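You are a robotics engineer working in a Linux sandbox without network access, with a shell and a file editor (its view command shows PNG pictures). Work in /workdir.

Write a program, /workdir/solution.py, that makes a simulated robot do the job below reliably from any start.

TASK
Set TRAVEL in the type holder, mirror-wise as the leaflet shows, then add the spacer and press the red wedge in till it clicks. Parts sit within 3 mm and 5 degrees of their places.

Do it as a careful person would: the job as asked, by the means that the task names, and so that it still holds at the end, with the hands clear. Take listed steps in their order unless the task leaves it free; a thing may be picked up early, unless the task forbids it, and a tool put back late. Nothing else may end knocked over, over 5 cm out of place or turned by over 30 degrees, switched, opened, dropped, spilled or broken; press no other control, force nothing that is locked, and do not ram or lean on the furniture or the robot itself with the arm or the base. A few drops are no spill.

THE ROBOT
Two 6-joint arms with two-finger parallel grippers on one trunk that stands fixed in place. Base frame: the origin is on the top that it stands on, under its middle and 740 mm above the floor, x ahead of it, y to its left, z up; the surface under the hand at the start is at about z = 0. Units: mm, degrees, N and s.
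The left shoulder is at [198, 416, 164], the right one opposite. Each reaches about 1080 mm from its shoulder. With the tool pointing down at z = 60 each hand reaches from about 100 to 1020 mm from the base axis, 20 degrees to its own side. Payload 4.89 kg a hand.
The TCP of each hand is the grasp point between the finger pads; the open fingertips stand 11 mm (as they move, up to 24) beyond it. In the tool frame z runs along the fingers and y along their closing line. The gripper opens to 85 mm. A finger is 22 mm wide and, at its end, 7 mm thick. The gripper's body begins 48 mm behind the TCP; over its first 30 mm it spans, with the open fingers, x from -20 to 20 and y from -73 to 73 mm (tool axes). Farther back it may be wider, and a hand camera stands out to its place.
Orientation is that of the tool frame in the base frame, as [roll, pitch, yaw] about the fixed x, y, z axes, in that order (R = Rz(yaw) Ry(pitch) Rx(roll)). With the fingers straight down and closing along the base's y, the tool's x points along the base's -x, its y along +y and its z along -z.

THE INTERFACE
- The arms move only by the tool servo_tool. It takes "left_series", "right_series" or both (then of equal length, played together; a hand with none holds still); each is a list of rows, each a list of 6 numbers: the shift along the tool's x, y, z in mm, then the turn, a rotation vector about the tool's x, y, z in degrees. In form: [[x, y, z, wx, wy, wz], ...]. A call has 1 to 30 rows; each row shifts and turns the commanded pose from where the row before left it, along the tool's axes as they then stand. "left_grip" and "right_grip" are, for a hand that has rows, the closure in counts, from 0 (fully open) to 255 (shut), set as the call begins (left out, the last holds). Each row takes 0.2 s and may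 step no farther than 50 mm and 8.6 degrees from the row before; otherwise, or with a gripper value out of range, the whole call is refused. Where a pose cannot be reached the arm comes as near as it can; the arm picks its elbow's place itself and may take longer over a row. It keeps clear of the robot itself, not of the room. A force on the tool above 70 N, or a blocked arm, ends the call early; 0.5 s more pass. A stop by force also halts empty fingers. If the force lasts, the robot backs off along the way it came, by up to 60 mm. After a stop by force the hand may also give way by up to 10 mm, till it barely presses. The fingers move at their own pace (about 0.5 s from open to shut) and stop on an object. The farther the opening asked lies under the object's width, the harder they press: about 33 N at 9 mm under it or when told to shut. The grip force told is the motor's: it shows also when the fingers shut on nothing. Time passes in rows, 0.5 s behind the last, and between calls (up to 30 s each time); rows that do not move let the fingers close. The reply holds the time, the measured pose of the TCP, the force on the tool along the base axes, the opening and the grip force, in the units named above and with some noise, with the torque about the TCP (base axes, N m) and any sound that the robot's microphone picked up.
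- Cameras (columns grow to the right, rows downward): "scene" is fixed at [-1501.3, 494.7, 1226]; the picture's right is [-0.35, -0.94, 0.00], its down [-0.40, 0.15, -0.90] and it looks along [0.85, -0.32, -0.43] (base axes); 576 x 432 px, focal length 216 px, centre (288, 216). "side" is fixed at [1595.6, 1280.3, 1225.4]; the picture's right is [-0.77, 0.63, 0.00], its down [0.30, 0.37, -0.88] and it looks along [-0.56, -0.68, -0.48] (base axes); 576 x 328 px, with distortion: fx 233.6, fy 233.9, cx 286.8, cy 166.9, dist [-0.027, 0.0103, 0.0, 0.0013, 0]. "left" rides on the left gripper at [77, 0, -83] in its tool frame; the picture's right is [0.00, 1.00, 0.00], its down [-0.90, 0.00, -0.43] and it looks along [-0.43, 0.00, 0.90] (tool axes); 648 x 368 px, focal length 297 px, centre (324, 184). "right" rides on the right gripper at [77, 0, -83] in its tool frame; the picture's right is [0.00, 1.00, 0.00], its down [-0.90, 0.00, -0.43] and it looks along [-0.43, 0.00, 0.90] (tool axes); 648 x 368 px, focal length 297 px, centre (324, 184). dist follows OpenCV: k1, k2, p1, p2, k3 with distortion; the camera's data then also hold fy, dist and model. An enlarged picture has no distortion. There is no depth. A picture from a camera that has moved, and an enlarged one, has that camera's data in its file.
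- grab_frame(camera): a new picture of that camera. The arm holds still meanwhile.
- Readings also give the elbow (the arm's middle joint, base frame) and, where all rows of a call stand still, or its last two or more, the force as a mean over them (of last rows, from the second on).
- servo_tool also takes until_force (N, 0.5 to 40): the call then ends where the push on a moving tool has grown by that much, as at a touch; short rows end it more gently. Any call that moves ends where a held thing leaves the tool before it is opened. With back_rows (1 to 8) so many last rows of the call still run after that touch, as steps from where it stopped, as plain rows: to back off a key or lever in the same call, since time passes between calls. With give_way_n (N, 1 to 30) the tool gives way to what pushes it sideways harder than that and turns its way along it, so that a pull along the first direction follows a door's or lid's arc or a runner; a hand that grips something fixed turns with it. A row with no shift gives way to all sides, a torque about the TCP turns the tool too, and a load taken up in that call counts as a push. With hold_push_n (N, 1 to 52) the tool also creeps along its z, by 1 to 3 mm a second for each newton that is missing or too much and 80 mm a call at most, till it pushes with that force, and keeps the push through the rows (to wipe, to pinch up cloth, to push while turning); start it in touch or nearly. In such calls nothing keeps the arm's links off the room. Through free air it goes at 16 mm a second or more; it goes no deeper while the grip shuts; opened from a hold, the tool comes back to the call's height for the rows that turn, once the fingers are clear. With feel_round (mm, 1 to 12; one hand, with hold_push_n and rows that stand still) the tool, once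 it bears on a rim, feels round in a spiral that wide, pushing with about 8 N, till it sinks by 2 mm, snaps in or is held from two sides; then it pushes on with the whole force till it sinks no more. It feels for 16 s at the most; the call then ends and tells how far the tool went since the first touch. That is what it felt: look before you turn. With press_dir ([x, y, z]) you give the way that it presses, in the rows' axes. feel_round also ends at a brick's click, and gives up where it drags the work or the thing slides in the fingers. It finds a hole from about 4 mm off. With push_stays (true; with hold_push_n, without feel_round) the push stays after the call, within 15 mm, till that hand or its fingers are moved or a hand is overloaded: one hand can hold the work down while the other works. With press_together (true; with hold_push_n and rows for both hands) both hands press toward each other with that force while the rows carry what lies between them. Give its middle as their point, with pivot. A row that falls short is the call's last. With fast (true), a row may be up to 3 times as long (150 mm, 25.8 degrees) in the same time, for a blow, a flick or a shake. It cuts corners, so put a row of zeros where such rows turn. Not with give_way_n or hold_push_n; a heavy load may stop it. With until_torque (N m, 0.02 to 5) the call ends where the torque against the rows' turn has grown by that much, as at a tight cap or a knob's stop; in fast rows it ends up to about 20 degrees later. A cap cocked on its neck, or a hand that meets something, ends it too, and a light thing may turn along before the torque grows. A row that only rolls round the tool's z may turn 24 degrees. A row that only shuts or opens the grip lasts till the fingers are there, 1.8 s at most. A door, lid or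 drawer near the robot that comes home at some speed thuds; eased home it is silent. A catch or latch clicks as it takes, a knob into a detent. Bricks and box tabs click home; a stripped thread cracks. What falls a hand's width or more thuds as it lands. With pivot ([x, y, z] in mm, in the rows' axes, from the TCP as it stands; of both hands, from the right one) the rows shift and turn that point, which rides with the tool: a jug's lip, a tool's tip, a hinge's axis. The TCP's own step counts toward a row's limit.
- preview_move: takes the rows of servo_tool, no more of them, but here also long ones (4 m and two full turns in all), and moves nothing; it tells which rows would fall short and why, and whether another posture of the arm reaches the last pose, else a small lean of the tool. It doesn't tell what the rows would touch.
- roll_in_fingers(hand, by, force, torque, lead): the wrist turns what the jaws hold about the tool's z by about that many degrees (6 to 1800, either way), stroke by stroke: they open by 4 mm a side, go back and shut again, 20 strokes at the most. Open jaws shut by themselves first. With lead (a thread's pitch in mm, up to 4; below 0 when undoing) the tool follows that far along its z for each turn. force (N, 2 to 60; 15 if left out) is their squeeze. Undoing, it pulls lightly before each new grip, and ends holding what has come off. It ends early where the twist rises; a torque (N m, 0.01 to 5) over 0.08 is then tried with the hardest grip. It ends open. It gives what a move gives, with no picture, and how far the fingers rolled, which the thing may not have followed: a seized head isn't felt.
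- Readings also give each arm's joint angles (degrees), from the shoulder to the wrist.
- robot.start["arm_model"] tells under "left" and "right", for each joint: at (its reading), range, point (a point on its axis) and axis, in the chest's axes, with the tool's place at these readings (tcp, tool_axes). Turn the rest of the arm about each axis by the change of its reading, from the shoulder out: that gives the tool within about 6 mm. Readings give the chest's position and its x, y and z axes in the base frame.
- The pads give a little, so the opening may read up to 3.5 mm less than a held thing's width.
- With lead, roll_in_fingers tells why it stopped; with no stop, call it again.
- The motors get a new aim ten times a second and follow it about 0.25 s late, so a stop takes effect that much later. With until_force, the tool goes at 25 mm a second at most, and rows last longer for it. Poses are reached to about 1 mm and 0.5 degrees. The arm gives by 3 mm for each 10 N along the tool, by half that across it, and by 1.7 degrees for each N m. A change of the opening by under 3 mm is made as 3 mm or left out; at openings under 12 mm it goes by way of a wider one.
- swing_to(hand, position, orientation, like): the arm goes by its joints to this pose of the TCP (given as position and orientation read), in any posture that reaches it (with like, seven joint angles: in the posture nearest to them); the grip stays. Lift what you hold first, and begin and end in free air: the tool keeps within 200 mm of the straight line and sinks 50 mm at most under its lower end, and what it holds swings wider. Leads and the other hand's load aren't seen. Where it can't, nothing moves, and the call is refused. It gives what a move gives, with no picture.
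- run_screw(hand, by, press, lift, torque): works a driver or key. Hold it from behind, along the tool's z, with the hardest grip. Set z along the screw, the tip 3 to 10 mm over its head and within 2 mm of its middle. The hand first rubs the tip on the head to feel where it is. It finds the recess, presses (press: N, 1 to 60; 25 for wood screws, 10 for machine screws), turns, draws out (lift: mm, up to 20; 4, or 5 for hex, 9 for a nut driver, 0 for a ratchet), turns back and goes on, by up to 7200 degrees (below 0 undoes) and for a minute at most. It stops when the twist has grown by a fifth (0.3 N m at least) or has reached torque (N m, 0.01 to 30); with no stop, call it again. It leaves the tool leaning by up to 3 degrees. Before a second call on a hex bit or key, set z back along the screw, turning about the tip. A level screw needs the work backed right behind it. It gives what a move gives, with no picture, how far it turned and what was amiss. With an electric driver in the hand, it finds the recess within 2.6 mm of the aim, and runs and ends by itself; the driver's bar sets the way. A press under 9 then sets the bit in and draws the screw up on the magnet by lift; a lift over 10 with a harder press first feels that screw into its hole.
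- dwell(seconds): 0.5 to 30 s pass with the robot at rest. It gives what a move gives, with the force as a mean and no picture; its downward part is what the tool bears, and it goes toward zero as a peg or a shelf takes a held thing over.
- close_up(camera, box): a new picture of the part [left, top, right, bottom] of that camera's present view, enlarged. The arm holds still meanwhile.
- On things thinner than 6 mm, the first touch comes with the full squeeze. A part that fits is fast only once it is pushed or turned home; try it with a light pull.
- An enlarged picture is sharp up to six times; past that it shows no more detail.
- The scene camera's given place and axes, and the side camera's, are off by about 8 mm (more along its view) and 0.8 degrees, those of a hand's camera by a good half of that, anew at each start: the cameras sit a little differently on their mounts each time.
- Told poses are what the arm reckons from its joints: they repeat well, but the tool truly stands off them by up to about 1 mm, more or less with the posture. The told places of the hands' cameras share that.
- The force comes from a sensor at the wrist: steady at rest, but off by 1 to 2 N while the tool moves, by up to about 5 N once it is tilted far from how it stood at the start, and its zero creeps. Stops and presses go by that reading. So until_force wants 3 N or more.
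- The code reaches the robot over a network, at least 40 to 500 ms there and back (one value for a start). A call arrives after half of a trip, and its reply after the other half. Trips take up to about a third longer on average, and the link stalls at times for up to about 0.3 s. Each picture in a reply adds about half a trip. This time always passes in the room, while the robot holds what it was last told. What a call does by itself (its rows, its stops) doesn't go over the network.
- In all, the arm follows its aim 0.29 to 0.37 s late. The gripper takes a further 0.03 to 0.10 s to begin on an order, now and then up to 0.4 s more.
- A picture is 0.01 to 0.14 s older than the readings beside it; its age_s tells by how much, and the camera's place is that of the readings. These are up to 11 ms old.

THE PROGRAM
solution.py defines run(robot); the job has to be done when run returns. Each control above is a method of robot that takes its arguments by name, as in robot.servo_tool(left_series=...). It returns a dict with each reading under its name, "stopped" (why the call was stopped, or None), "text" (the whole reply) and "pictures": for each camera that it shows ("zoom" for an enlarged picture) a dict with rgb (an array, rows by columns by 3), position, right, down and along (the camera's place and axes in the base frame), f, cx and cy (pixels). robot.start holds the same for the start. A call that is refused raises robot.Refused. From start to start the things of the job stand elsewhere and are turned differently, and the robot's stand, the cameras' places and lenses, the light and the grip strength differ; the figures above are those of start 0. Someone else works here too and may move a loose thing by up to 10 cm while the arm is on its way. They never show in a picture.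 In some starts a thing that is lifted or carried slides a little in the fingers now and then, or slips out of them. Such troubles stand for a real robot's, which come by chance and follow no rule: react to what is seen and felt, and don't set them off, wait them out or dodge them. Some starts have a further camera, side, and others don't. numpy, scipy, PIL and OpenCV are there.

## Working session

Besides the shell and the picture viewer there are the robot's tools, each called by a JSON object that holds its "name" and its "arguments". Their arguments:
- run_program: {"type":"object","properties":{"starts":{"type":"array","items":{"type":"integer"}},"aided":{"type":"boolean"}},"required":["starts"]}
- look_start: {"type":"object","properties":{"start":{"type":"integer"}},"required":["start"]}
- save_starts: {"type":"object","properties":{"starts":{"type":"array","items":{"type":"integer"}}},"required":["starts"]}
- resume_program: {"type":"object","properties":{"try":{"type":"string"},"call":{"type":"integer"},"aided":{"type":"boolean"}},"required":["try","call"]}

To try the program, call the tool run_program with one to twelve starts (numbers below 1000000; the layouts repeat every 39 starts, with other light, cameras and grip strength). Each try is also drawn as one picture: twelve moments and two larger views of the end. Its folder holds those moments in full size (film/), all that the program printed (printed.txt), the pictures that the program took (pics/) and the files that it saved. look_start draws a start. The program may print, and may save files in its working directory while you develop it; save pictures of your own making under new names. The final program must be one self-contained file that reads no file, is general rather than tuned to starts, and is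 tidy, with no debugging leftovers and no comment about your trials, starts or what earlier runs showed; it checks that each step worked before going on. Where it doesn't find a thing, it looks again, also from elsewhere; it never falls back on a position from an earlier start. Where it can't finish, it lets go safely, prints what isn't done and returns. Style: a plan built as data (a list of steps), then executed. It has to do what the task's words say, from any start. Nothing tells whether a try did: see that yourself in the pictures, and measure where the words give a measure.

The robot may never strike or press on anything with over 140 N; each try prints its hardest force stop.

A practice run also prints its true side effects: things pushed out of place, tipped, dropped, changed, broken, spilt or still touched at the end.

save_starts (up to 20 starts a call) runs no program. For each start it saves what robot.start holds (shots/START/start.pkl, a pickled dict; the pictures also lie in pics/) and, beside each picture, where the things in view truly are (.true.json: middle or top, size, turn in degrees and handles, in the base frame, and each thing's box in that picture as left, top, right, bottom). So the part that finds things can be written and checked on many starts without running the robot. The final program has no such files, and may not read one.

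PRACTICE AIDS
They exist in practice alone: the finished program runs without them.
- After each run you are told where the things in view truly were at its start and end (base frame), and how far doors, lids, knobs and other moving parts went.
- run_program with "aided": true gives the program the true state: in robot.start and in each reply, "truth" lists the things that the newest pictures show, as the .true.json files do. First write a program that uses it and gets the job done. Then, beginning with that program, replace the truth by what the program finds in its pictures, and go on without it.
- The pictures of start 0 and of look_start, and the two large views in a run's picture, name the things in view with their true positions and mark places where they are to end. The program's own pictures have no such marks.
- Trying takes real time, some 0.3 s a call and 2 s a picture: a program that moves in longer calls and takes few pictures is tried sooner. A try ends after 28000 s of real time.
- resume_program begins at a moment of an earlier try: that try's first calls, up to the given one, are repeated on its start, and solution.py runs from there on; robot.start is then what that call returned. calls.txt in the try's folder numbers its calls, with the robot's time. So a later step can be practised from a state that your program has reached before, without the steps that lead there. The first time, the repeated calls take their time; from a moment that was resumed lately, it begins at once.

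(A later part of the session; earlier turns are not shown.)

View /workdir/runs/028_start27/film.png

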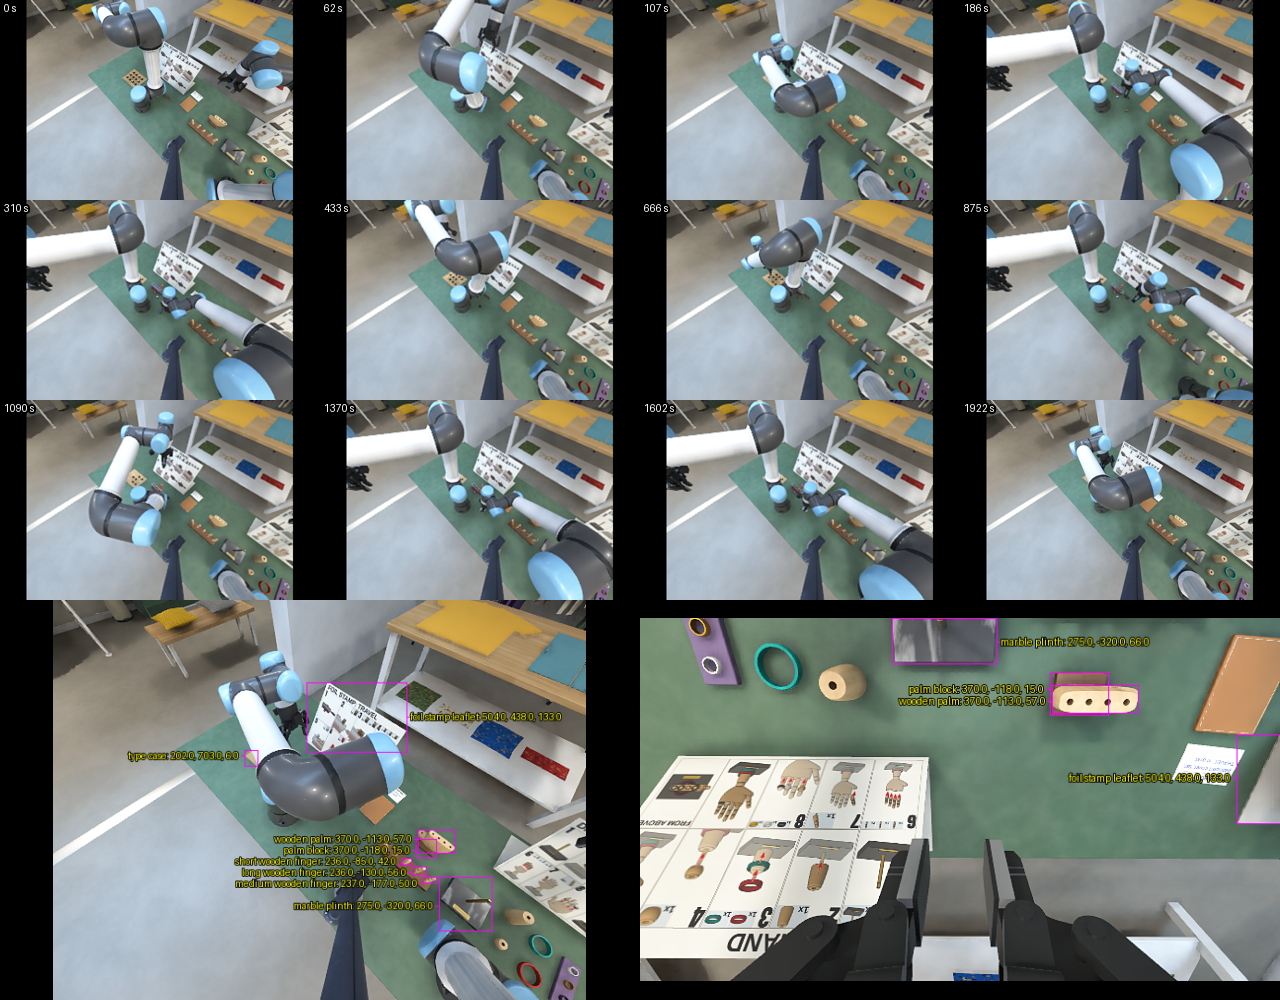

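```bash
cd /workdir && ls && wc -l src/* && cat src/a_geom.py src/b_kin.py
```

```text
__pycache__
build.sh
dev
layouts.txt
pics
runs
shots
solution.py
src
start0
  265 src/a_geom.py
  144 src/b_kin.py
  390 src/c_vision.py
  147 src/d_scene.py
  156 src/e_arm.py
  186 src/f_plan.py
  208 src/g_look.py
  275 src/h_job.py
 1771 total
"""Set TRAVEL mirror-wise in the type holder, add the spacer and press the wedge home.

Units are mm, degrees and N.  A pose is a 4 x 4 matrix in the base frame.  The holder's
frame lies in the middle of its rim, x toward the handle, z up.  A part's frame lies in the
middle of its foot and has the holder's axes once the part is set.
"""
import contextlib
import functools
import itertools
from collections import Counter, namedtuple

import cv2
import numpy as np
from scipy import ndimage
from scipy.optimize import least_squares
from scipy.spatial import ConvexHull
from scipy.spatial.distance import cdist
from scipy.spatial.transform import Rotation

WORD = 'TRAVEL'
UP = np.array([0.0, 0.0, 1.0])


class Trouble(Exception):
    """A step did not work out."""


class OutOfReach(Trouble):
    """The arm fell short of its aim."""


class NotFound(Trouble):
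    """A search all over the table came to nothing."""


# ---------------------------------------------------------------- poses

def pose(rotation=np.eye(3), position=(0, 0, 0)):
    result = np.eye(4)
    result[:3, :3], result[:3, 3] = rotation, position
    return result


def turn(axis, degrees):
    """The pose that turns about x, y or z."""
    c, s = np.cos(np.radians(degrees)), np.sin(np.radians(degrees))
    i, j = {'x': (1, 2), 'y': (2, 0), 'z': (0, 1)}[axis]
    result = np.eye(4)
    result[i, i], result[i, j], result[j, i], result[j, j] = c, -s, s, c
    return result


def shift(x, y, z):
    return pose(position=(x, y, z))


def twist(six):
    """The pose for a shift and a rotation vector."""
    return pose(Rotation.from_rotvec(six[3:6], degrees=True).as_matrix(), six[:3])


def difference(a, b):
    """Shift and rotation vector from pose a to pose b, in a's axes."""
    step = np.linalg.inv(a) @ b
    return np.r_[step[:3, 3], Rotation.from_matrix(step[:3, :3]).as_rotvec(degrees=True)]


def nudged(start, six):
    """The pose shifted, and turned about its own origin, in base axes."""
    return pose(twist(six)[:3, :3] @ start[:3, :3], start[:3, 3] + six[:3])


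def apply(frame, points):
    return np.asarray(points, float) @ frame[:3, :3].T + frame[:3, 3]


def raised(start, height):
    return shift(0, 0, height) @ start


def unit(vector):
    return vector / np.linalg.norm(vector)


def angle_between(a, b):
    return np.degrees(np.arccos(np.clip(np.dot(a, b), -1, 1)))


def tool_pose(position, heading, pitch=0.0):
    """Fingers down, the camera toward the heading, the fingertips swung its way by pitch."""
    return shift(*position) @ turn('z', heading) @ turn('x', 180) @ turn('y', pitch)


def box_corners(low, high):
    return np.array(list(itertools.product(*zip(low, high))), float)


# ---------------------------------------------------------------- the things of the job

RIM_HEIGHT = 37.0
CHANNEL_DEPTH = 11.0
CHANNEL_HEAD = 57.9
CASE_FLOOR = 5.0
BODY_DEPTH = 17.0
BODY_HEIGHT = 22.0
RELIEF = 2.0
HOLDER_BOXES = (
    ((-69.9, -16.1, -17), (69.9, 16.1, 0)),
    ((-63, -26, -37), (63, 26, -8)),
    ((-12, -48, -37), (12, 48, -29)),
    ((69, -4, -13), (84, 4, -4)),
    ((82, -11, -20), (152, 11, 2)),
)

# Body width and the outline of the raised letter seen from above, in tenths of a mm.
GLYPHS = {
    'T': (15.3, [[-67, 67, -67, 30, -58, 30, -53, 56, -16, 56, -16, -56, -38, -60, -38, -67,
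                 38, -67, 38, -60, 16, -56, 16, 56, 53, 56, 58, 30, 67, 30, 67, 67]]),
    'R': (16.35, [[72, 67, -12, 67, -25, 63, -41, 54, -49, 36, -48, 16, -37, 0, -23, -8, -59, -57,
                   -72, -60, -72, -67, -28, -67, 7, -11, 24, -11, 24, -56, 8, -60, 8, -67, 72, -67,
                   72, -60, 56, -56, 56, 56, 72, 60],
                  [-10, 52, 4, 56, 24, 56, 24, 1, -2, 2, -14, 10, -18, 20, -18, 39]]),
    'A': (16.9, [[-15, 67, -65, -57, -75, -60, -75, -67, -13, -67, -13, -60, -28, -56, -15, -23,
                  37, -23, 50, -56, 33, -60, 33, -67, 75, -67, 75, -60, 65, -57, 16, 67],
                 [11, 46, 32, -11, -11, -11]]),
    'V': (15.85, [[-70, 67, -70, 60, -58, 57, -7, -67, 7, -67, 60, 57, 70, 60, 70, 67, 13, 67,
                   13, 60, 26, 56, -10, -27, -44, 57, -32, 60, -32, 67]]),
    'E': (14.85, [[-56, 67, -56, 33, -46, 33, -42, 56, 13, 56, 13, 7, -23, 7, -27, 21, -37, 21,
                   -37, -19, -27, -19, -23, -5, 13, -5, 13, -56, -47, -55, -55, -29, -65, -29,
                   -63, -67, 65, -67, 65, -60, 48, -56, 48, 56, 65, 60, 65, 67]]),
    'L': (14.35, [[-7, 67, -7, 60, 13, 56, 13, -56, -44, -56, -53, -27, -62, -27, -59, -67,
                   62, -67, 62, -60, 45, -56, 45, 56, 62, 60, 62, 67]]),
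}


class Edges:
    """Points along a thing's edges, with their directions and the two faces that meet there."""

    def __init__(self, lines, spacing, fewest=0):
        rows = []
        for a, b, face_1, face_2, bright_left in lines:
            a, b = np.array(a, float), np.array(b, float)
            length = np.linalg.norm(b - a)
            count = max(int(length / spacing), fewest)
            rows += [np.r_[a + (b - a) * (k + 0.5) / count, (b - a) / length, face_1, face_2, bright_left]
                     for k in range(count)]
        rows = np.array(rows)
        self.points, self.directions, self.faces_1, self.faces_2 = np.split(rows[:, :12], 4, axis=1)
        self.bright_left = rows[:, 12]


def ring(points):
    return zip(points, np.roll(points, -1, axis=0))


def outline_lines(outline, height, hole=False):
    """The edges of a level face that is brighter than what lies round it."""
    if (cv2.contourArea(np.float32(outline), oriented=True) < 0) != hole:
        outline = outline[::-1]
    return [((*a, height), (*b, height), UP, UP, 1) for a, b in ring(outline)]


def hull_lines(corners):
    """The edges of the convex body with these corners."""
    hull = ConvexHull(corners)
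    normals = hull.equations[:, :3]
    return [(*hull.points[np.intersect1d(*hull.simplices[[k, j]])], normals[k], normals[j], 0)
            for k, others in enumerate(hull.neighbors) for j in others if j > k and normals[k] @ normals[j] < 0.9999]


def prism(profile):
    """The corners of an (x, z) profile drawn out over the channel's width."""
    return np.array([(x, side * BODY_DEPTH / 2, z) for x, z in profile for side in (-1, 1)])


class Part:
    """A letter, the spacer or the wedge: its shape and its place in the holder."""

    def __init__(self, name, profile, head, outlines=(), alike=(np.eye(4),), chamfered=None):
        self.name, self.outlines, self.alike = name, outlines, alike
        self.profile = np.array(profile, float)
        self.width, self.body_height = np.ptp(self.profile, axis=0)
        self.height = self.body_height + (RELIEF if outlines else 0)
        self.middle = np.array([0, 0, self.body_height / 2])
        self.place = shift(head - self.width / 2, 0, -CHANNEL_DEPTH)
        self.corners = prism([(x, z and self.height) for x, z in profile])
        self.faces = [unit(np.array([b[1] - a[1], 0, a[0] - b[0]])) for a, b in ring(self.profile)]
        self.faces += [np.array([0.0, side, 0.0]) for side in (-1, 1)]
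        self.closings = [face for face in self.faces if not (outlines and face[2])
                         and any(face @ other < -0.999 for other in self.faces)]
        lattice = itertools.product(*[np.arange(low + 0.5, high, 1.5) for low, high
                                      in zip(self.corners.min(0), self.corners.max(0))])
        self.inner = np.array([(x, y, z) for x, y, z in lattice
                               if cv2.pointPolygonTest(np.float32(self.profile), (x, z), False) > 0])
        lines = hull_lines(prism(chamfered or profile))
        self.body_edges, self.plain = Edges(lines, 2.0), self.plain_faces()
        for k, outline in enumerate(outlines):
            lines += outline_lines(outline, self.height, hole=k > 0)
        self.edges = Edges(lines, 1.5)

    def plain_faces(self):
        """Each face that bears no letter, with points over its middle."""
        faces = np.array(self.faces)
        depth, plain = (prism(self.profile) @ faces.T).max(0) - self.inner @ faces.T, []
        for k, face in enumerate(faces):
            if not (self.outlines and face[2] > 0):
                under = (depth[:, k] < 1.6) & (np.delete(depth, k, axis=1).min(1) > 1.9)
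                plain.append((face, self.inner[under] + np.outer(depth[under, k], face)))
        return plain

    def resting(self, face, x, y, yaw, support):
        """The pose with that face down on a level support, the middle over (x, y)."""
        axis = np.cross(face, -UP)
        size = np.linalg.norm(axis)
        axis = axis / size if size > 1e-6 else np.array([0.0, 1.0, 0.0])
        lying = turn('z', yaw) @ twist(np.r_[0, 0, 0, axis * angle_between(face, -UP)])
        middle = apply(lying, self.middle)
        return shift(x - middle[0], y - middle[1], support - self.lowest(lying)) @ lying

    def swivelled(self, at, yaw):
        """The pose turned about the upright through the part's middle."""
        return nudged(at @ shift(*self.middle), (0, 0, 0, 0, 0, yaw)) @ shift(*-self.middle)

    def lowest(self, at):
        return apply(at, self.corners)[:, 2].min()

    def face_down(self, at):
        return int(np.argmin(np.array(self.faces) @ at[2, :3]))

    def relief(self, step):
        """Level points over the letter's face and how much of each the letter covers."""
        fine = 0.05
        size = np.round(np.array([self.width - 0.6, BODY_DEPTH - 0.6]) / step).astype(int)
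        canvas = np.zeros(np.round(size[::-1] * step / fine).astype(int), np.float32)
        centre = np.array(canvas.shape[::-1]) / 2 - 0.5
        cv2.fillPoly(canvas, [np.round(o / fine + centre).astype(np.int32) for o in self.outlines], 1.0)
        x, y = np.meshgrid(*[(np.arange(n) - (n - 1) / 2) * step for n in size])
        cover = cv2.resize(canvas, tuple(size), interpolation=cv2.INTER_AREA)
        return np.dstack([x, y, np.full_like(x, self.height)]), cover


def make_parts():
    """The parts in the order of the leaflet, from the handle's end on."""
    def block(width, height):
        return [(-width / 2, 0), (width / 2, 0), (width / 2, height), (-width / 2, height)]

    parts, head = [], CHANNEL_HEAD
    for letter in WORD:
        width, outlines = GLYPHS[letter]
        outlines = [np.reshape(o, (-1, 2)) / 10 for o in outlines]
        parts.append(Part(letter, block(width, BODY_HEIGHT), head, outlines))
        head -= width
    parts.append(Part('spacer', block(12, 20), head, alike=(np.eye(4), turn('z', 180))))
    wedge = [(-1.7, 0), (6.75, 0), (6.75, 22), (-6.75, 22)]
    parts.append(Part('wedge', wedge, head - 12, chamfered=[wedge[0], (5.25, 0), (6.75, 1.5), *wedge[2:]]))
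    return parts


SPACER_OVER = shift(0, 0, 20) @ turn('y', 180)
SPACER_BEVELS = Edges(hull_lines([(x * (6 - inset), y * (8.5 - inset), z) for x in (-1, 1) for y in (-1, 1)
                                  for inset, z in ((0.6, -0.25), (0, 0.35), (0, 19.95), (0.3, 20.25))]), 1.0, fewest=6)
RIM_CORNERS = np.array([(-1, -1, 0), (1, -1, 0), (1, 1, 0), (-1, 1, 0)]) * (69.85, 16.05, 0)
RIM_EDGES = Edges(outline_lines(RIM_CORNERS[:, :2], 0), 3.0, fewest=30)


# ---------------------------------------------------------------- the robot's build

ARM_FOOT = np.array([60.0, -420.0, 164.0])
SIDE_OFFSET, UPPER_ARM, FOREARM, WRIST, HAND = 134.0, 425.0, 392.0, 100.0, 242.0
JOINT_RANGE = np.array([(-170, 170), (-50, 100), (12, 162), (-60, 265), (10, 170), (-168, 168)])
MIRROR = {'right': np.eye(4), 'left': np.diag([1.0, -1.0, 1.0, 1.0])}
CAMERA = np.array([77.0, 0.0, -83.0])
CAMERA_PITCH = 25.6
CAMERA_POSE = shift(*CAMERA) @ turn('y', -CAMERA_PITCH) @ turn('z', 90)
FOCAL, PICTURE_SIZE = 297.0, np.array([648.0, 368.0])
PAD_WIDTH, PAD_THICKNESS, PAD_ROUNDING = 22.0, 7.0, 4.5
FULL_OPENING = 85.0
PARKED = {'left': tool_pose((-300, 700, 380), 330), 'right': tool_pose((400, -300, 400), 180)}

# Each link as a row of balls: its frame, its two ends, the number of balls and their radius.
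LINKS = (
    (0, (0, 0, -140), (0, 0, 0), 4, 80),
    (0, (0, 50, 0), (0, 155, 0), 3, 78),
    (1, (0, 137, -370), (0, 137, -60), 7, 63),
    (1, (0, 0, 0), (0, 150, 0), 4, 42),
    (2, (0, 7, -330), (0, 7, -60), 6, 50),
    (2, (0, 0, 0), (0, 134, 0), 3, 71),
    (3, (0, 0, -280), (0, 0, -100), 5, 62),
    (3, (80, 0, -100), (80, 0, -100), 1, 22),
    (3, (0, 0, -50), (0, 0, 0), 2, 38),
)
BALL_FRAMES = np.concatenate([[frame] * count for frame, _, _, count, _ in LINKS])
BALL_PLACES = np.concatenate([np.linspace((*a, 1), (*b, 1), count) for _, a, b, count, _ in LINKS])
BALL_RADII = np.concatenate([[radius] * count for _, _, _, count, radius in LINKS])
TRUNK_BALLS, FOREARM_BALLS, HAND_BALLS = slice(0, 14), slice(18, 27), slice(24, None)
UNDERSIDE = np.array([apply(turn('z', heading) @ turn('y', slope), (0.85, 0, 0))
                      for heading in range(0, 360, 45) for slope in (0, 40, 75)])


def tip_reach(opening):
    """How far the fingertips stand beyond the TCP."""
    return np.interp(opening, (0, 18, 25, 31, 45, 65, 85), (23.9, 24.2, 23.8, 23.3, 21.4, 17.4, 10.8))


def finger_hulls(opening):
    """Corner sets, in the tool frame, of the pads, their backs and their links."""
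    gap, tip, hulls = opening / 2, tip_reach(opening), []
    for side in (-1, 1):
        pad = box_corners((-11, gap, tip - 38), (11, gap + PAD_THICKNESS, tip))
        back = box_corners((-7.5, gap + 6, tip - 38), (7.5, gap + 13.5, tip - 6))
        link = np.r_[box_corners((-14, gap, tip - 45), (14, gap + 24, tip - 36)),
                     box_corners((-20, 5, -78), (20, 73, -60))]
        hulls += [corners * (1, side, 1) for corners in (pad, back, link)]
    return hulls


def pad_points(opening, spacing):
    """Points over a pad's face with its rounded corners, as (x, 0, z) in the tool frame."""
    half = PAD_WIDTH / 2
    x, back = np.meshgrid(np.linspace(-half, half, int(PAD_WIDTH / spacing) + 1), np.arange(0, 30, spacing))
    outward = np.maximum(np.abs(x) - half + PAD_ROUNDING, 0)
    back = back + PAD_ROUNDING - np.sqrt(PAD_ROUNDING ** 2 - outward ** 2)
    return np.column_stack([x.ravel(), 0 * x.ravel(), tip_reach(opening) - back.ravel()])


@functools.lru_cache(None)
def hand_points(opening):
    """Points over the outside of the whole hand, in the tool frame."""
    def shell(low, high, spacing=11):
        points = np.array(list(itertools.product(*[np.linspace(a, b, int((b - a) / spacing) + 2)
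                                                   for a, b in zip(low, high)])))
        return points[(np.isclose(points, low) | np.isclose(points, high)).any(1)]

    gap, tip = opening / 2, tip_reach(opening)
    finger = np.vstack([pad_points(opening, 4.4) + (0, gap + y, 0) for y in (0, PAD_THICKNESS)]
                       + [shell((-7.5, gap + 13, tip - 30), (7.5, gap + 13.5, tip - 6), 7),
                          shell((-14, gap, tip - 45), (14, gap + 24, tip - 36))])
    body = [(44 * np.cos(a), 44 * np.sin(a), z) for a in np.radians(range(0, 360, 18)) for z in range(-80, -300, -20)]
    return np.vstack([finger, finger * (1, -1, 1), body, shell((-20, -73, -78), (20, 73, -48)),
                      shell((59, -28, -126), (103, 28, -72)), shell((-57, -20, -122), (-35, 20, -80))])


def looking_at(point, distance, heading, pitch):
    """The tool's pose that puts the point in the middle of its camera's picture."""
    tool = tool_pose((0, 0, 0), heading, pitch)
    return shift(*(point - apply(tool @ CAMERA_POSE, (0, 0, distance)))) @ tool


def arm_frames(joints):
    """Shoulder, elbow, wrist and the tool's pose of an arm built like the right one."""
    j1, j2, j3, j4, j5, j6 = joints
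    shoulder = shift(*ARM_FOOT) @ turn('z', j1)
    elbow = shoulder @ turn('y', j2) @ shift(0, 0, UPPER_ARM)
    wrist = elbow @ turn('y', j3) @ shift(0, 0, FOREARM)
    tool = (wrist @ turn('y', -j4) @ shift(WRIST, SIDE_OFFSET, 0) @ turn('x', 90 - j5)
            @ turn('y', 180) @ turn('z', j6) @ shift(0, 0, HAND))
    return shoulder, elbow, wrist, tool


def tool_at(side, joints):
    return MIRROR[side] @ arm_frames(joints)[3] @ MIRROR[side]


def joints_for(side, tool):
    """The joint angles for a tool pose, elbow up and wrist outward; out of their range if it is beyond reach."""
    tool = MIRROR[side] @ tool @ MIRROR[side]
    tool_x, tool_z = tool[:3, 0], tool[:3, 2]
    centre = tool[:3, 3] - HAND * tool_z - ARM_FOOT
    j1 = np.arctan2(centre[1], centre[0]) - np.arcsin(min(SIDE_OFFSET / np.hypot(*centre[:2]), 1))
    j1 = (j1 + np.pi) % (2 * np.pi) - np.pi
    out, across = np.array([np.cos(j1), np.sin(j1), 0]), np.array([-np.sin(j1), np.cos(j1), 0])
    lean = np.arctan2(-tool_z @ out, -tool_z[2])
    link = np.cos(lean) * out - np.sin(lean) * UP
    wrist = centre - WRIST * link
    ahead, above = wrist @ out, wrist[2]
    bend = np.clip((ahead ** 2 + above ** 2 - UPPER_ARM ** 2 - FOREARM ** 2) / (2 * UPPER_ARM * FOREARM), -1, 1)
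    j3 = np.arccos(bend)
    j2 = np.arctan2(ahead, above) - np.arctan2(FOREARM * np.sin(j3), UPPER_ARM + FOREARM * bend)
    j5 = np.pi / 2 - np.arcsin(np.clip(tool_z @ across, -1, 1))
    j6 = np.arctan2(-link @ -tool[:3, 1], -link @ tool_x)
    return np.degrees([j1, j2, j3, j2 + j3 - lean, j5, j6])


def arm_balls(side, joints):
    frames = MIRROR[side] @ np.array(arm_frames(joints))
    return np.einsum('nij,nj->ni', frames[BALL_FRAMES], BALL_PLACES)[:, :3]


OTHER_ARM = {'left': arm_balls('right', joints_for('right', PARKED['right'])),
             'right': arm_balls('left', joints_for('left', PARKED['left']))}


def from_uprights(points):
    """Each point's distance from the head's leaning mast and from the arms' feet."""
    x, y, z = points.T
    mast = np.hypot(x - np.interp(z, (70, 700), (6, -142)), y) - np.interp(z, (55, 100), (49, 14))
    foot = np.hypot(x - ARM_FOOT[0], np.abs(y) + ARM_FOOT[1]) - 84
    return np.minimum(mast, np.maximum(foot, z - 120))


def self_margin(side, balls, hand):
    """How far an arm, given by its balls and its hand's points, keeps from the robot itself, the other arm parked."""
    radii = BALL_RADII
    own = cdist(balls[HAND_BALLS], balls[TRUNK_BALLS]) - radii[HAND_BALLS, None] - radii[TRUNK_BALLS]
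    other = cdist(balls, OTHER_ARM[side]) - radii[:, None] - radii
    forearm = from_uprights(balls[FOREARM_BALLS]) - radii[FOREARM_BALLS]
    return min(own.min(), other.min(), forearm.min(), from_uprights(hand).min())
```

```bash
cd /workdir && cat src/c_vision.py
```

```text
# ---------------------------------------------------------------- seeing

MOUNT_DOUBT = np.array([4.0, 4.0, 6.0, 0.6, 0.6, 0.6])
TABLE_GREEN = 0.09


def sample(image, pixels):
    """The image's values at these pixels, zero outside."""
    flat = np.float32(pixels).reshape(-1, 2)
    grid = np.resize(flat, (len(flat) // 512 + 1, 512, 2))
    values = cv2.remap(image, grid, None, cv2.INTER_LINEAR).reshape(-1, *image.shape[2:])
    return values[:len(flat)].reshape(*pixels.shape[:-1], *image.shape[2:])


def greenness(tone):
    return tone[..., 1] - (tone[..., 0] + tone[..., 2]) / 2


def redness(tone):
    return tone[..., 0] - tone[..., 1]


def yellowness(tone):
    return (tone[..., 0] + tone[..., 1]) / 2 - tone[..., 2]


class Picture:
    """A picture of a hand's camera.  It follows later changes of that camera's correction."""

    def __init__(self, data, correction, tool, opening):
        self.rgb = np.ascontiguousarray(data['rgb'], np.uint8)
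        self.tone = np.log(self.rgb + np.float32(25))
        self.told = pose(np.column_stack([data['right'], data['down'], data['along']]), data['position'])
        self.focal, self.centre = data['f'], np.array([data['cx'], data['cy']]) - 0.5
        self.correction, self.tool, self.slopes = correction, tool, {}
        self.in_view = 1 - self.silhouette(apply(tool, hull) for hull in finger_hulls(opening))
        self.in_view[:2] = self.in_view[-2:] = self.in_view[:, :2] = self.in_view[:, -2:] = 0

    @property
    def camera(self):
        return self.told @ twist(self.correction)

    def project(self, points, camera=None):
        camera = self.camera if camera is None else camera
        local = (points - camera[:3, 3]) @ camera[:3, :3]
        return self.centre + self.focal * local[..., :2] / np.maximum(local[..., 2:], 1)

    def on_level(self, pixels, height):
        camera = self.camera
        flat = (pixels - self.centre) / self.focal
        rays = np.concatenate([flat, np.ones_like(flat[..., :1])], axis=-1) @ camera[:3, :3].T
        return camera[:3, 3] + rays * (height - camera[2, 3]) / np.minimum(rays[..., 2:], -0.05)

    def scale(self, point):
        """Pixels to the mm at that point."""
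        camera = self.camera
        return self.focal / max((point - camera[:3, 3]) @ camera[:3, 2], 20)

    def shows(self, points):
        return sample(self.in_view, self.project(points)) > 0.9

    def silhouette(self, hulls):
        mask = np.zeros(self.rgb.shape[:2], np.float32)
        for hull in hulls:
            pixels = np.clip(self.project(hull), -9000, 9000).round().astype(np.int32)
            cv2.fillConvexPoly(mask, cv2.convexHull(pixels), 1.0)
        return mask

    def changes(self, before, height):
        """Where the picture differs from an earlier one from the same place."""
        pixels = np.dstack(np.indices(self.in_view.shape)[::-1])
        then = sample(cv2.blur(before.tone, (3, 3)), before.project(self.on_level(pixels, height)))
        now = cv2.blur(self.tone, (3, 3))
        return np.maximum(now - cv2.dilate(then, None), cv2.erode(then, None) - now).max(-1) > 0.15

    def slope(self, blur):
        """The gradient of whichever colour changes most, as the height of a step."""
        blur = max(0.8, round(blur * 2) / 2)
        if blur not in self.slopes:
            smooth = cv2.GaussianBlur(self.rgb / np.float32(130), (0, 0), blur)
            both = np.stack([cv2.Sobel(smooth, -1, *order, ksize=1) for order in ((1, 0), (0, 1))], axis=-1)
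            strongest = (both ** 2).sum(-1).argmax(-1)[..., None, None]
            self.slopes[blur] = np.take_along_axis(both, strongest, 2)[:, :, 0] * np.float32(1.25 * blur)
        return self.slopes[blur]

    def edge_view(self, edges, at):
        """The edge points that face the camera: their numbers, pixels and normals."""
        camera, points = self.camera, apply(at, edges.points)
        toward = (camera[:3, 3] - points) @ at[:3, :3]
        toward /= np.linalg.norm(toward, axis=1, keepdims=True)
        facing = np.maximum((toward * edges.faces_1).sum(1), (toward * edges.faces_2).sum(1)) > 0.15
        pixels = self.project(points, camera)
        along = self.project(points + edges.directions @ at[:3, :3].T, camera) - pixels
        length = np.linalg.norm(along, axis=1)
        shown = np.flatnonzero(facing & (length > 0.3 * length.max()) & (sample(self.in_view, pixels) > 0.9))
        return shown, pixels[shown], along[shown, ::-1] * (1, -1) / length[shown, None]

    def edges_found(self, edges, at, reach, hidden):
        """Where the edges show within reach: model points, pixels, normals and the steps' heights."""
        shown, pixels, normals = self.edge_view(edges, at)
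        keep = ~hidden(apply(at, edges.points[shown]), self.camera[:3, 3])
        shown, pixels, normals = shown[keep], pixels[keep], normals[keep]
        scale = self.scale(at[:3, 3])
        offsets = np.linspace(-1, 1, 41)
        span = max(reach * scale, 1.5)
        trail = pixels[:, None] + span * offsets[:, None] * normals[:, None]
        steps = (sample(self.slope(0.12 * scale), trail) * normals[:, None]).sum(-1)
        steps = np.where(edges.bright_left[shown, None] > 0, steps, np.abs(steps))
        peaks = np.zeros_like(steps)
        peaks[:, 1:-1] = steps[:, 1:-1] * (steps[:, 1:-1] >= np.maximum(steps[:, :-2], steps[:, 2:]))
        best = (np.minimum(peaks, 0.3 + 0.1 * peaks) * (1 - 0.6 * offsets ** 2)).argmax(1)
        rows = np.arange(len(shown))
        return edges.points[shown], trail[rows, best], normals, peaks[rows, best]

    def faces_found(self, part, at, hidden):
        """For each plain face in good view: its colours, and at which of its points an edge shows."""
        eye = self.camera[:3, 3]
        for face, points in part.plain:
            points = apply(at, points)
            if angle_between(at[:3, :3] @ face, unit(eye - points.mean(0))) < 66:
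                pixels = self.project(points[self.shows(points) & ~hidden(points, eye)])
                if len(pixels) > 12:
                    slopes = sample(self.slope(0.25 * self.scale(points[0])), pixels)
                    yield sample(self.tone, pixels), np.linalg.norm(slopes, axis=1) > 0.05


FAINTEST_EDGE, EDGE_NOISE = 0.035, 0.5


class Fit(namedtuple('Fit', 'at found missing')):
    """A thing's pose, with the numbers of its edge points that showed there and that did not."""

    @property
    def share(self):
        return self.found / max(self.found + self.missing, 1)

    @property
    def evidence(self):
        return self.found - self.missing


def best_of(fits):
    return max(fits, key=lambda fit: fit.evidence)


def in_the_open(points, eye):
    """Which of the points are hidden where nothing stands about: none."""
    return np.zeros(len(points), bool)


def refine(pictures, edges, at, freedom, axes=np.eye(3), reaches=(1.5, 0.8, 0.6), hidden=in_the_open):
    """Fit a thing's pose to the pictures' edges; freedom is how far it may shift and turn in those axes."""
    pivot = pose(axes, apply(at, edges.points.mean(0)))
    local = np.linalg.inv(pivot) @ at
    free = np.flatnonzero(freedom)
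    stiffness = np.array(freedom, float)[free] ** -2
    scales = [picture.scale(pivot[:3, 3]) for picture in pictures]
    values = np.zeros(6)

    def misses(values, found):
        placed = pivot @ twist(values) @ local
        return np.concatenate([((picture.project(apply(placed, points)) - pixels) * normals).sum(1) / scale
                               for picture, scale, (points, pixels, normals, _) in zip(pictures, scales, found)])

    for reach in reaches:
        found = [picture.edges_found(edges, pivot @ twist(values) @ local, reach, hidden) for picture in pictures]
        strong = np.concatenate([steps for *_, steps in found]) > FAINTEST_EDGE
        if strong.sum() < 8:
            return Fit(at, 0, len(strong))
        miss = misses(values, found)
        slopes = np.column_stack([(misses(values + 0.01 * np.eye(6)[k], found) - miss) / 0.01 for k in free])
        change = np.zeros(len(free))
        for spread in np.array([1.0, 0.5, 0.3, 0.3]) * reach:
            weighted = slopes.T * strong / (1 + ((miss + slopes @ change) / spread) ** 2) / EDGE_NOISE ** 2
            change = -np.linalg.solve(weighted @ slopes + np.diag(stiffness),
                                      weighted @ miss + stiffness * values[free])
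        values[free] += change
    in_place = strong & (np.abs(misses(values, found)) < max(0.35, 0.7 / min(scales)))
    return Fit(pivot @ twist(values) @ local, in_place.sum(), (~in_place).sum())


def holder_guesses(picture):
    """Poses at which the picture's colours suggest the holder, the likeliest first."""
    step, level = 2.5, 20.0
    x, y = np.meshgrid(np.arange(-150, 900, step), np.arange(-450, 1050, step))
    pixels = picture.project(np.dstack([x, y, np.full_like(x, level)]))
    ground = np.clip(sample(greenness(picture.tone), pixels), -0.35, 0.12)
    u, v = np.meshgrid(*[np.arange(-70, 71) * step] * 2)
    best, best_yaw = np.full(ground.shape, -1.0), np.zeros(ground.shape)
    for yaw in range(0, 360, 6):
        along, across, _ = np.moveaxis(apply(turn('z', -yaw), np.dstack([u, v, 0 * u])), -1, 0)
        pattern = np.zeros(u.shape, np.float32)
        for (low, high), value in reversed(list(zip(HOLDER_BOXES, (-0.4, -1.0, -1.0, -0.4, -0.7)))):
            pattern[(along > low[0]) & (along < high[0]) & (across > low[1]) & (across < high[1])] = value
        pattern = cv2.GaussianBlur(pattern, (0, 0), 1.0) - cv2.GaussianBlur(pattern, (0, 0), 8.0)
        score = cv2.filter2D(ground, -1, pattern / np.linalg.norm(pattern))
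        best_yaw[score > best] = yaw
        best = np.maximum(best, score)
    rows, columns = np.nonzero(best == ndimage.maximum_filter(best, 41))
    for k in np.argsort(-best[rows, columns])[:3]:
        cell = rows[k], columns[k]
        yield shift(x[cell], y[cell], RIM_HEIGHT) @ turn('z', best_yaw[cell]), best[cell]


def search(pictures, edges, poses, span, step, ways=np.eye(3)[:2]):
    """Try each pose at shifts up to span along those ways; give them best first, each at its best shift."""
    shifts = np.array(list(itertools.product(np.arange(-span, span + 0.1, step), repeat=len(ways)))) @ ways
    middle = apply(poses[0], edges.points.mean(0))
    totals, counts = np.zeros((len(poses), len(shifts))), np.zeros((len(poses), 1))
    for picture in pictures:
        slope = picture.slope(0.55 * step * picture.scale(middle))
        field = slope / (np.linalg.norm(slope, axis=2, keepdims=True) + np.float32(0.12))
        moves = picture.project(middle + shifts) - picture.project(middle)
        for k, at in enumerate(poses):
            shown, pixels, normals = picture.edge_view(edges, at)
            agreement = np.einsum('snk,nk->sn', sample(field, pixels + moves[:, None]), normals)
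            totals[k] += (agreement * np.where(edges.bright_left[shown] > 0, np.abs(agreement), agreement)).sum(1)
            counts[k] += len(shown)
    scores = totals / (counts + 5)
    return [shift(*shifts[scores[k].argmax()]) @ poses[k] for k in np.argsort(-scores.max(1))]


def rim_in(picture, guess):
    """The rim's fit in this one picture."""
    at = search([picture], RIM_EDGES, [guess @ turn('z', yaw) for yaw in range(-6, 7, 2)], 16, 2)[0]
    return refine([picture], RIM_EDGES, at, (5, 5, 5, 1, 1, 3), reaches=(3, 1.5, 0.8))


def fit_camera(sightings, holder, doubt, correction):
    """Correct the camera's mount so that the sightings of the rim's corners agree; give the holder's pose.

    The holder may be off by doubt (mm).  A sighting that will not agree is taken off the list.
    """
    def placed(values):
        return nudged(holder, np.r_[values[6:9], 0, 0, values[9]])

    def misses(values):
        corners = apply(placed(values), RIM_CORNERS)
        return np.array([(picture.project(corners, picture.told @ twist(values)) - pixels).ravel()
                         / (1 + 0.2 * picture.scale(holder[:3, 3])) for picture, pixels in sightings])

    def residuals(values):
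        return np.r_[misses(values).ravel() * 2, values[:6] / MOUNT_DOUBT, values[6:] / doubt,
                     (placed(values)[2, 3] - RIM_HEIGHT) / 0.3]

    while True:
        values = least_squares(residuals, np.r_[correction, np.zeros(4)], loss='soft_l1', f_scale=1.5).x
        worst = np.abs(misses(values)).max(1)
        if worst.max() < 3 or len(sightings) == 1:
            correction[:] = values[:6]
            return placed(values)
        del sightings[worst.argmax()]


def coloured_like(part, tone, ground):
    """Where the colours are those of the part, given the colours of the ground round about."""
    if part.name == 'wedge':
        return (redness(tone) > 0.42) & (yellowness(tone) < 0.8 * redness(tone))
    if part.name == 'spacer':
        unlike = np.hypot(greenness(tone - ground), yellowness(tone - ground)) > 0.07
        return unlike & (np.abs(greenness(tone)) < 0.07) & (redness(tone) < 0.06) & (yellowness(tone) < 0.06)
    return (yellowness(tone) > np.maximum(yellowness(ground), 0.08) + 0.04) & (redness(tone) < 0.55 * yellowness(tone))


def spots(picture, part, height, covered):
    """Pixels at which the colours suggest such a part outside the covered hulls, the likeliest first."""
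    scale = picture.scale(picture.on_level(PICTURE_SIZE / 2, height))
    shrink = min(1.0, 0.9 / scale)
    scale *= shrink
    small, free = (cv2.resize(image, None, fx=shrink, fy=shrink, interpolation=cv2.INTER_AREA)
                   for image in (picture.rgb, picture.in_view * (1 - picture.silhouette(covered))))
    tone, ground = (np.log(image + np.float32(25))
                    for image in (cv2.GaussianBlur(small, (0, 0), 0.7), cv2.medianBlur(small, int(25 * scale) * 2 + 1)))
    alike = free * coloured_like(part, tone, ground)
    bare = np.maximum(1 - free, (greenness(tone) > TABLE_GREEN - 0.02) | (yellowness(tone) > 0.07))
    xx, xy, yy = (ndimage.gaussian_filter(alike, 8 * scale, order) for order in ((2, 0), (1, 1), (0, 2)))
    roundness = -(8 * scale) ** 2 * ((xx + yy) / 2 + np.hypot((xx - yy) / 2, xy))
    strength = roundness * (cv2.GaussianBlur(bare, (0, 0), 20 * scale) > 0.45)
    rows, columns = np.nonzero((strength == ndimage.maximum_filter(strength, int(24 * scale))) & (strength > 0.07))
    order = np.argsort(-strength[rows, columns])
    return (np.column_stack([columns, rows])[order] + 0.5) / shrink - 0.5


def judged(pictures, part, fit, hidden):
    """The fit, marked down where the part's plain faces show another colour than theirs, or a letter."""
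    faces = [face for picture in pictures for face in picture.faces_found(part, fit.at, hidden)]
    if not faces:
        return fit
    tone = np.median(np.vstack([tones for tones, _ in faces]), axis=0)
    looks = 'wedge' if greenness(tone) < -0.12 else 'letter' if yellowness(tone) > 0.23 else 'spacer'
    if looks != ('letter' if part.outlines else part.name):
        return Fit(fit.at, 0, np.inf)
    return fit._replace(missing=fit.missing + sum(edges.sum() for _, edges in faces)) if part.outlines else fit


def best_fit(pictures, part, poses, hidden, freedom=(2, 2, 0.5, 0, 0, 8), **options):
    """The best fit that one of the poses leads to.  Pictures from several sides may disagree a little."""
    def fit_from(at):
        fit = refine(pictures, part.edges, at, freedom, hidden=hidden, **options)
        if len(pictures) > 1:
            singly = [refine([picture], part.edges, fit.at, (0.7, 0.7, 0.7, 0, 0, 0.7), hidden=hidden)
                      for picture in pictures]
            fit = Fit(fit.at, sum(one.found for one in singly), sum(one.missing for one in singly))
        return judged(pictures, part, fit, hidden)

    return best_of(map(fit_from, poses))


def match_resting(pictures, part, point, faces, support, hidden=in_the_open):
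    """The best fit of the part near that point, turned any way, with one of these faces on the support."""
    poses = []
    for face in faces:
        turned = [part.resting(face, *point[:2], yaw, support) for yaw in range(0, 360, 10)]
        likeliest = search(pictures, part.edges, turned, 8.75, 1.25)[:2]
        poses += likeliest + [part.swivelled(likeliest[0], 180)] * bool(part.outlines and not face[2])
    return best_fit(pictures, part, poses, hidden)


def match_tumbled(pictures, part, point, hidden):
    """The best fit of the part near that point, leaning any way."""
    halves = [np.eye(4)] + [turn(axis, 180) for axis in 'xyz']
    poses = [pose(rotation, point) for rotation in Rotation.random(6000, random_state=0).as_matrix()]
    if part.name != 'wedge':
        poses = poses[::4]
    poses = search(pictures, part.body_edges, [at @ shift(*-part.middle) for at in poses], 7.5, 2.5, np.eye(3))
    fits = [refine(pictures, part.body_edges, at, (4, 4, 4, 12, 12, 12), reaches=(3, 2, 1.2, 0.8), hidden=hidden)
            for at in poses[:40]]
    fit = best_of(judged(pictures, part, fit, hidden) for fit in fits)
    variants = [fit.at @ shift(*part.middle) @ quarter @ half @ shift(*-part.middle)
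                for half in halves for quarter in (np.eye(4), turn('z', 90))]
    return best_fit(pictures, part, variants, hidden, (2, 2, 2, 6, 6, 6))


def legibility(picture, part, at):
    """How well the face shows this letter where it agrees least: 1 at best, under 0.5 for another letter."""
    step = 0.25
    points, cover = part.relief(step)
    eye = apply(np.linalg.inv(at), picture.camera[:3, 3])
    under = points + (points - eye) * RELIEF / max(eye[2] - part.height, 1)
    used = (np.abs(under[..., :2]) < (part.width / 2 - 0.5, BODY_DEPTH / 2 - 0.5)).all(-1)
    used &= picture.shows(apply(at, points))
    if min(cover[used].sum(), (1 - cover[used]).sum()) < 0.15 * cover.size:
        return 0.0
    seen = sample(picture.rgb[..., 2].astype(np.float32), picture.project(apply(at, points)))
    dark, bright = np.median(seen[used & (cover < 0.1)]), np.median(seen[used & (cover > 0.9)])
    if bright < dark + 12:
        return 0.0
    cover = cv2.GaussianBlur(cover, (0, 0), 0.7 / picture.scale(at[:3, 3]) / step)
    wrong = used * (np.clip((seen - dark) / (bright - dark), 0, 1) - cover)
    return 1 - np.abs(cv2.GaussianBlur(wrong, (0, 0), 0.6 / step)).max()


def bevel_fit(picture, at):
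    """How well the spacer's bevels show at that pose.  The one round its foot is twice as wide as the other."""
    shown, pixels, normals = picture.edge_view(SPACER_BEVELS, at)
    moves = np.array(list(itertools.product(np.arange(-0.7, 0.71, 0.07), repeat=2))) * picture.scale(at[:3, 3])
    steps = np.abs(np.einsum('snk,nk->sn', sample(picture.slope(0), pixels + moves[:, None]), normals))
    heights = SPACER_BEVELS.points[shown, 2]
    return sum((steps / (steps + 0.06))[:, end].sum(1).max() / max(end.sum(), 30) for end in (heights < 2, heights > 18))


def right_end_up(pictures, part, at):
    """The pose, turned end over end if it is the spacer's and the bevels speak for that."""
    if part.name != 'spacer':
        return at
    poses = [refine([picture], part.edges, at, (1, 1, 1, 1, 1, 1)).at for picture in pictures]
    gains = [bevel_fit(picture, near @ SPACER_OVER) - bevel_fit(picture, near) for picture, near in zip(pictures, poses)]
    return at @ SPACER_OVER if sum(gains) > 0 else at


def match_held(picture, part, at, tool):
    """The best fit of a part that was gripped at that pose and may have slid between the pads since.

    One picture tells little about depth, so of all places along the line of sight it takes the likeliest: things slide down.
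    """
    middle, closing = apply(at, part.middle), tool[:3, 1]
    sight = middle - picture.camera[:3, 3]
    across = np.cross(closing, sight)
    plane = np.array([across / np.linalg.norm(across), closing / 3])
    for angles in ([0], range(-20, 21, 5)):
        poses = [nudged(at @ shift(*part.middle), np.r_[0, 0, 0, closing * angle]) @ shift(*-part.middle)
                 for angle in angles]
        fit = best_of(refine([picture], part.edges, near, (3, 1, 3, 0, 3, 0), tool[:3, :3], (1.5, 1, 0.8, 0.6))
                      for near in search([picture], part.edges, poses, 7.5, 1.25, plane)[:3] + [at])
        if fit.share > 0.8:
            break
    weighted = sight * (1, 1, 0.1)
    return fit._replace(at=shift(*sight * (weighted @ (middle - apply(fit.at, part.middle))) / (weighted @ sight)) @ fit.at)
```

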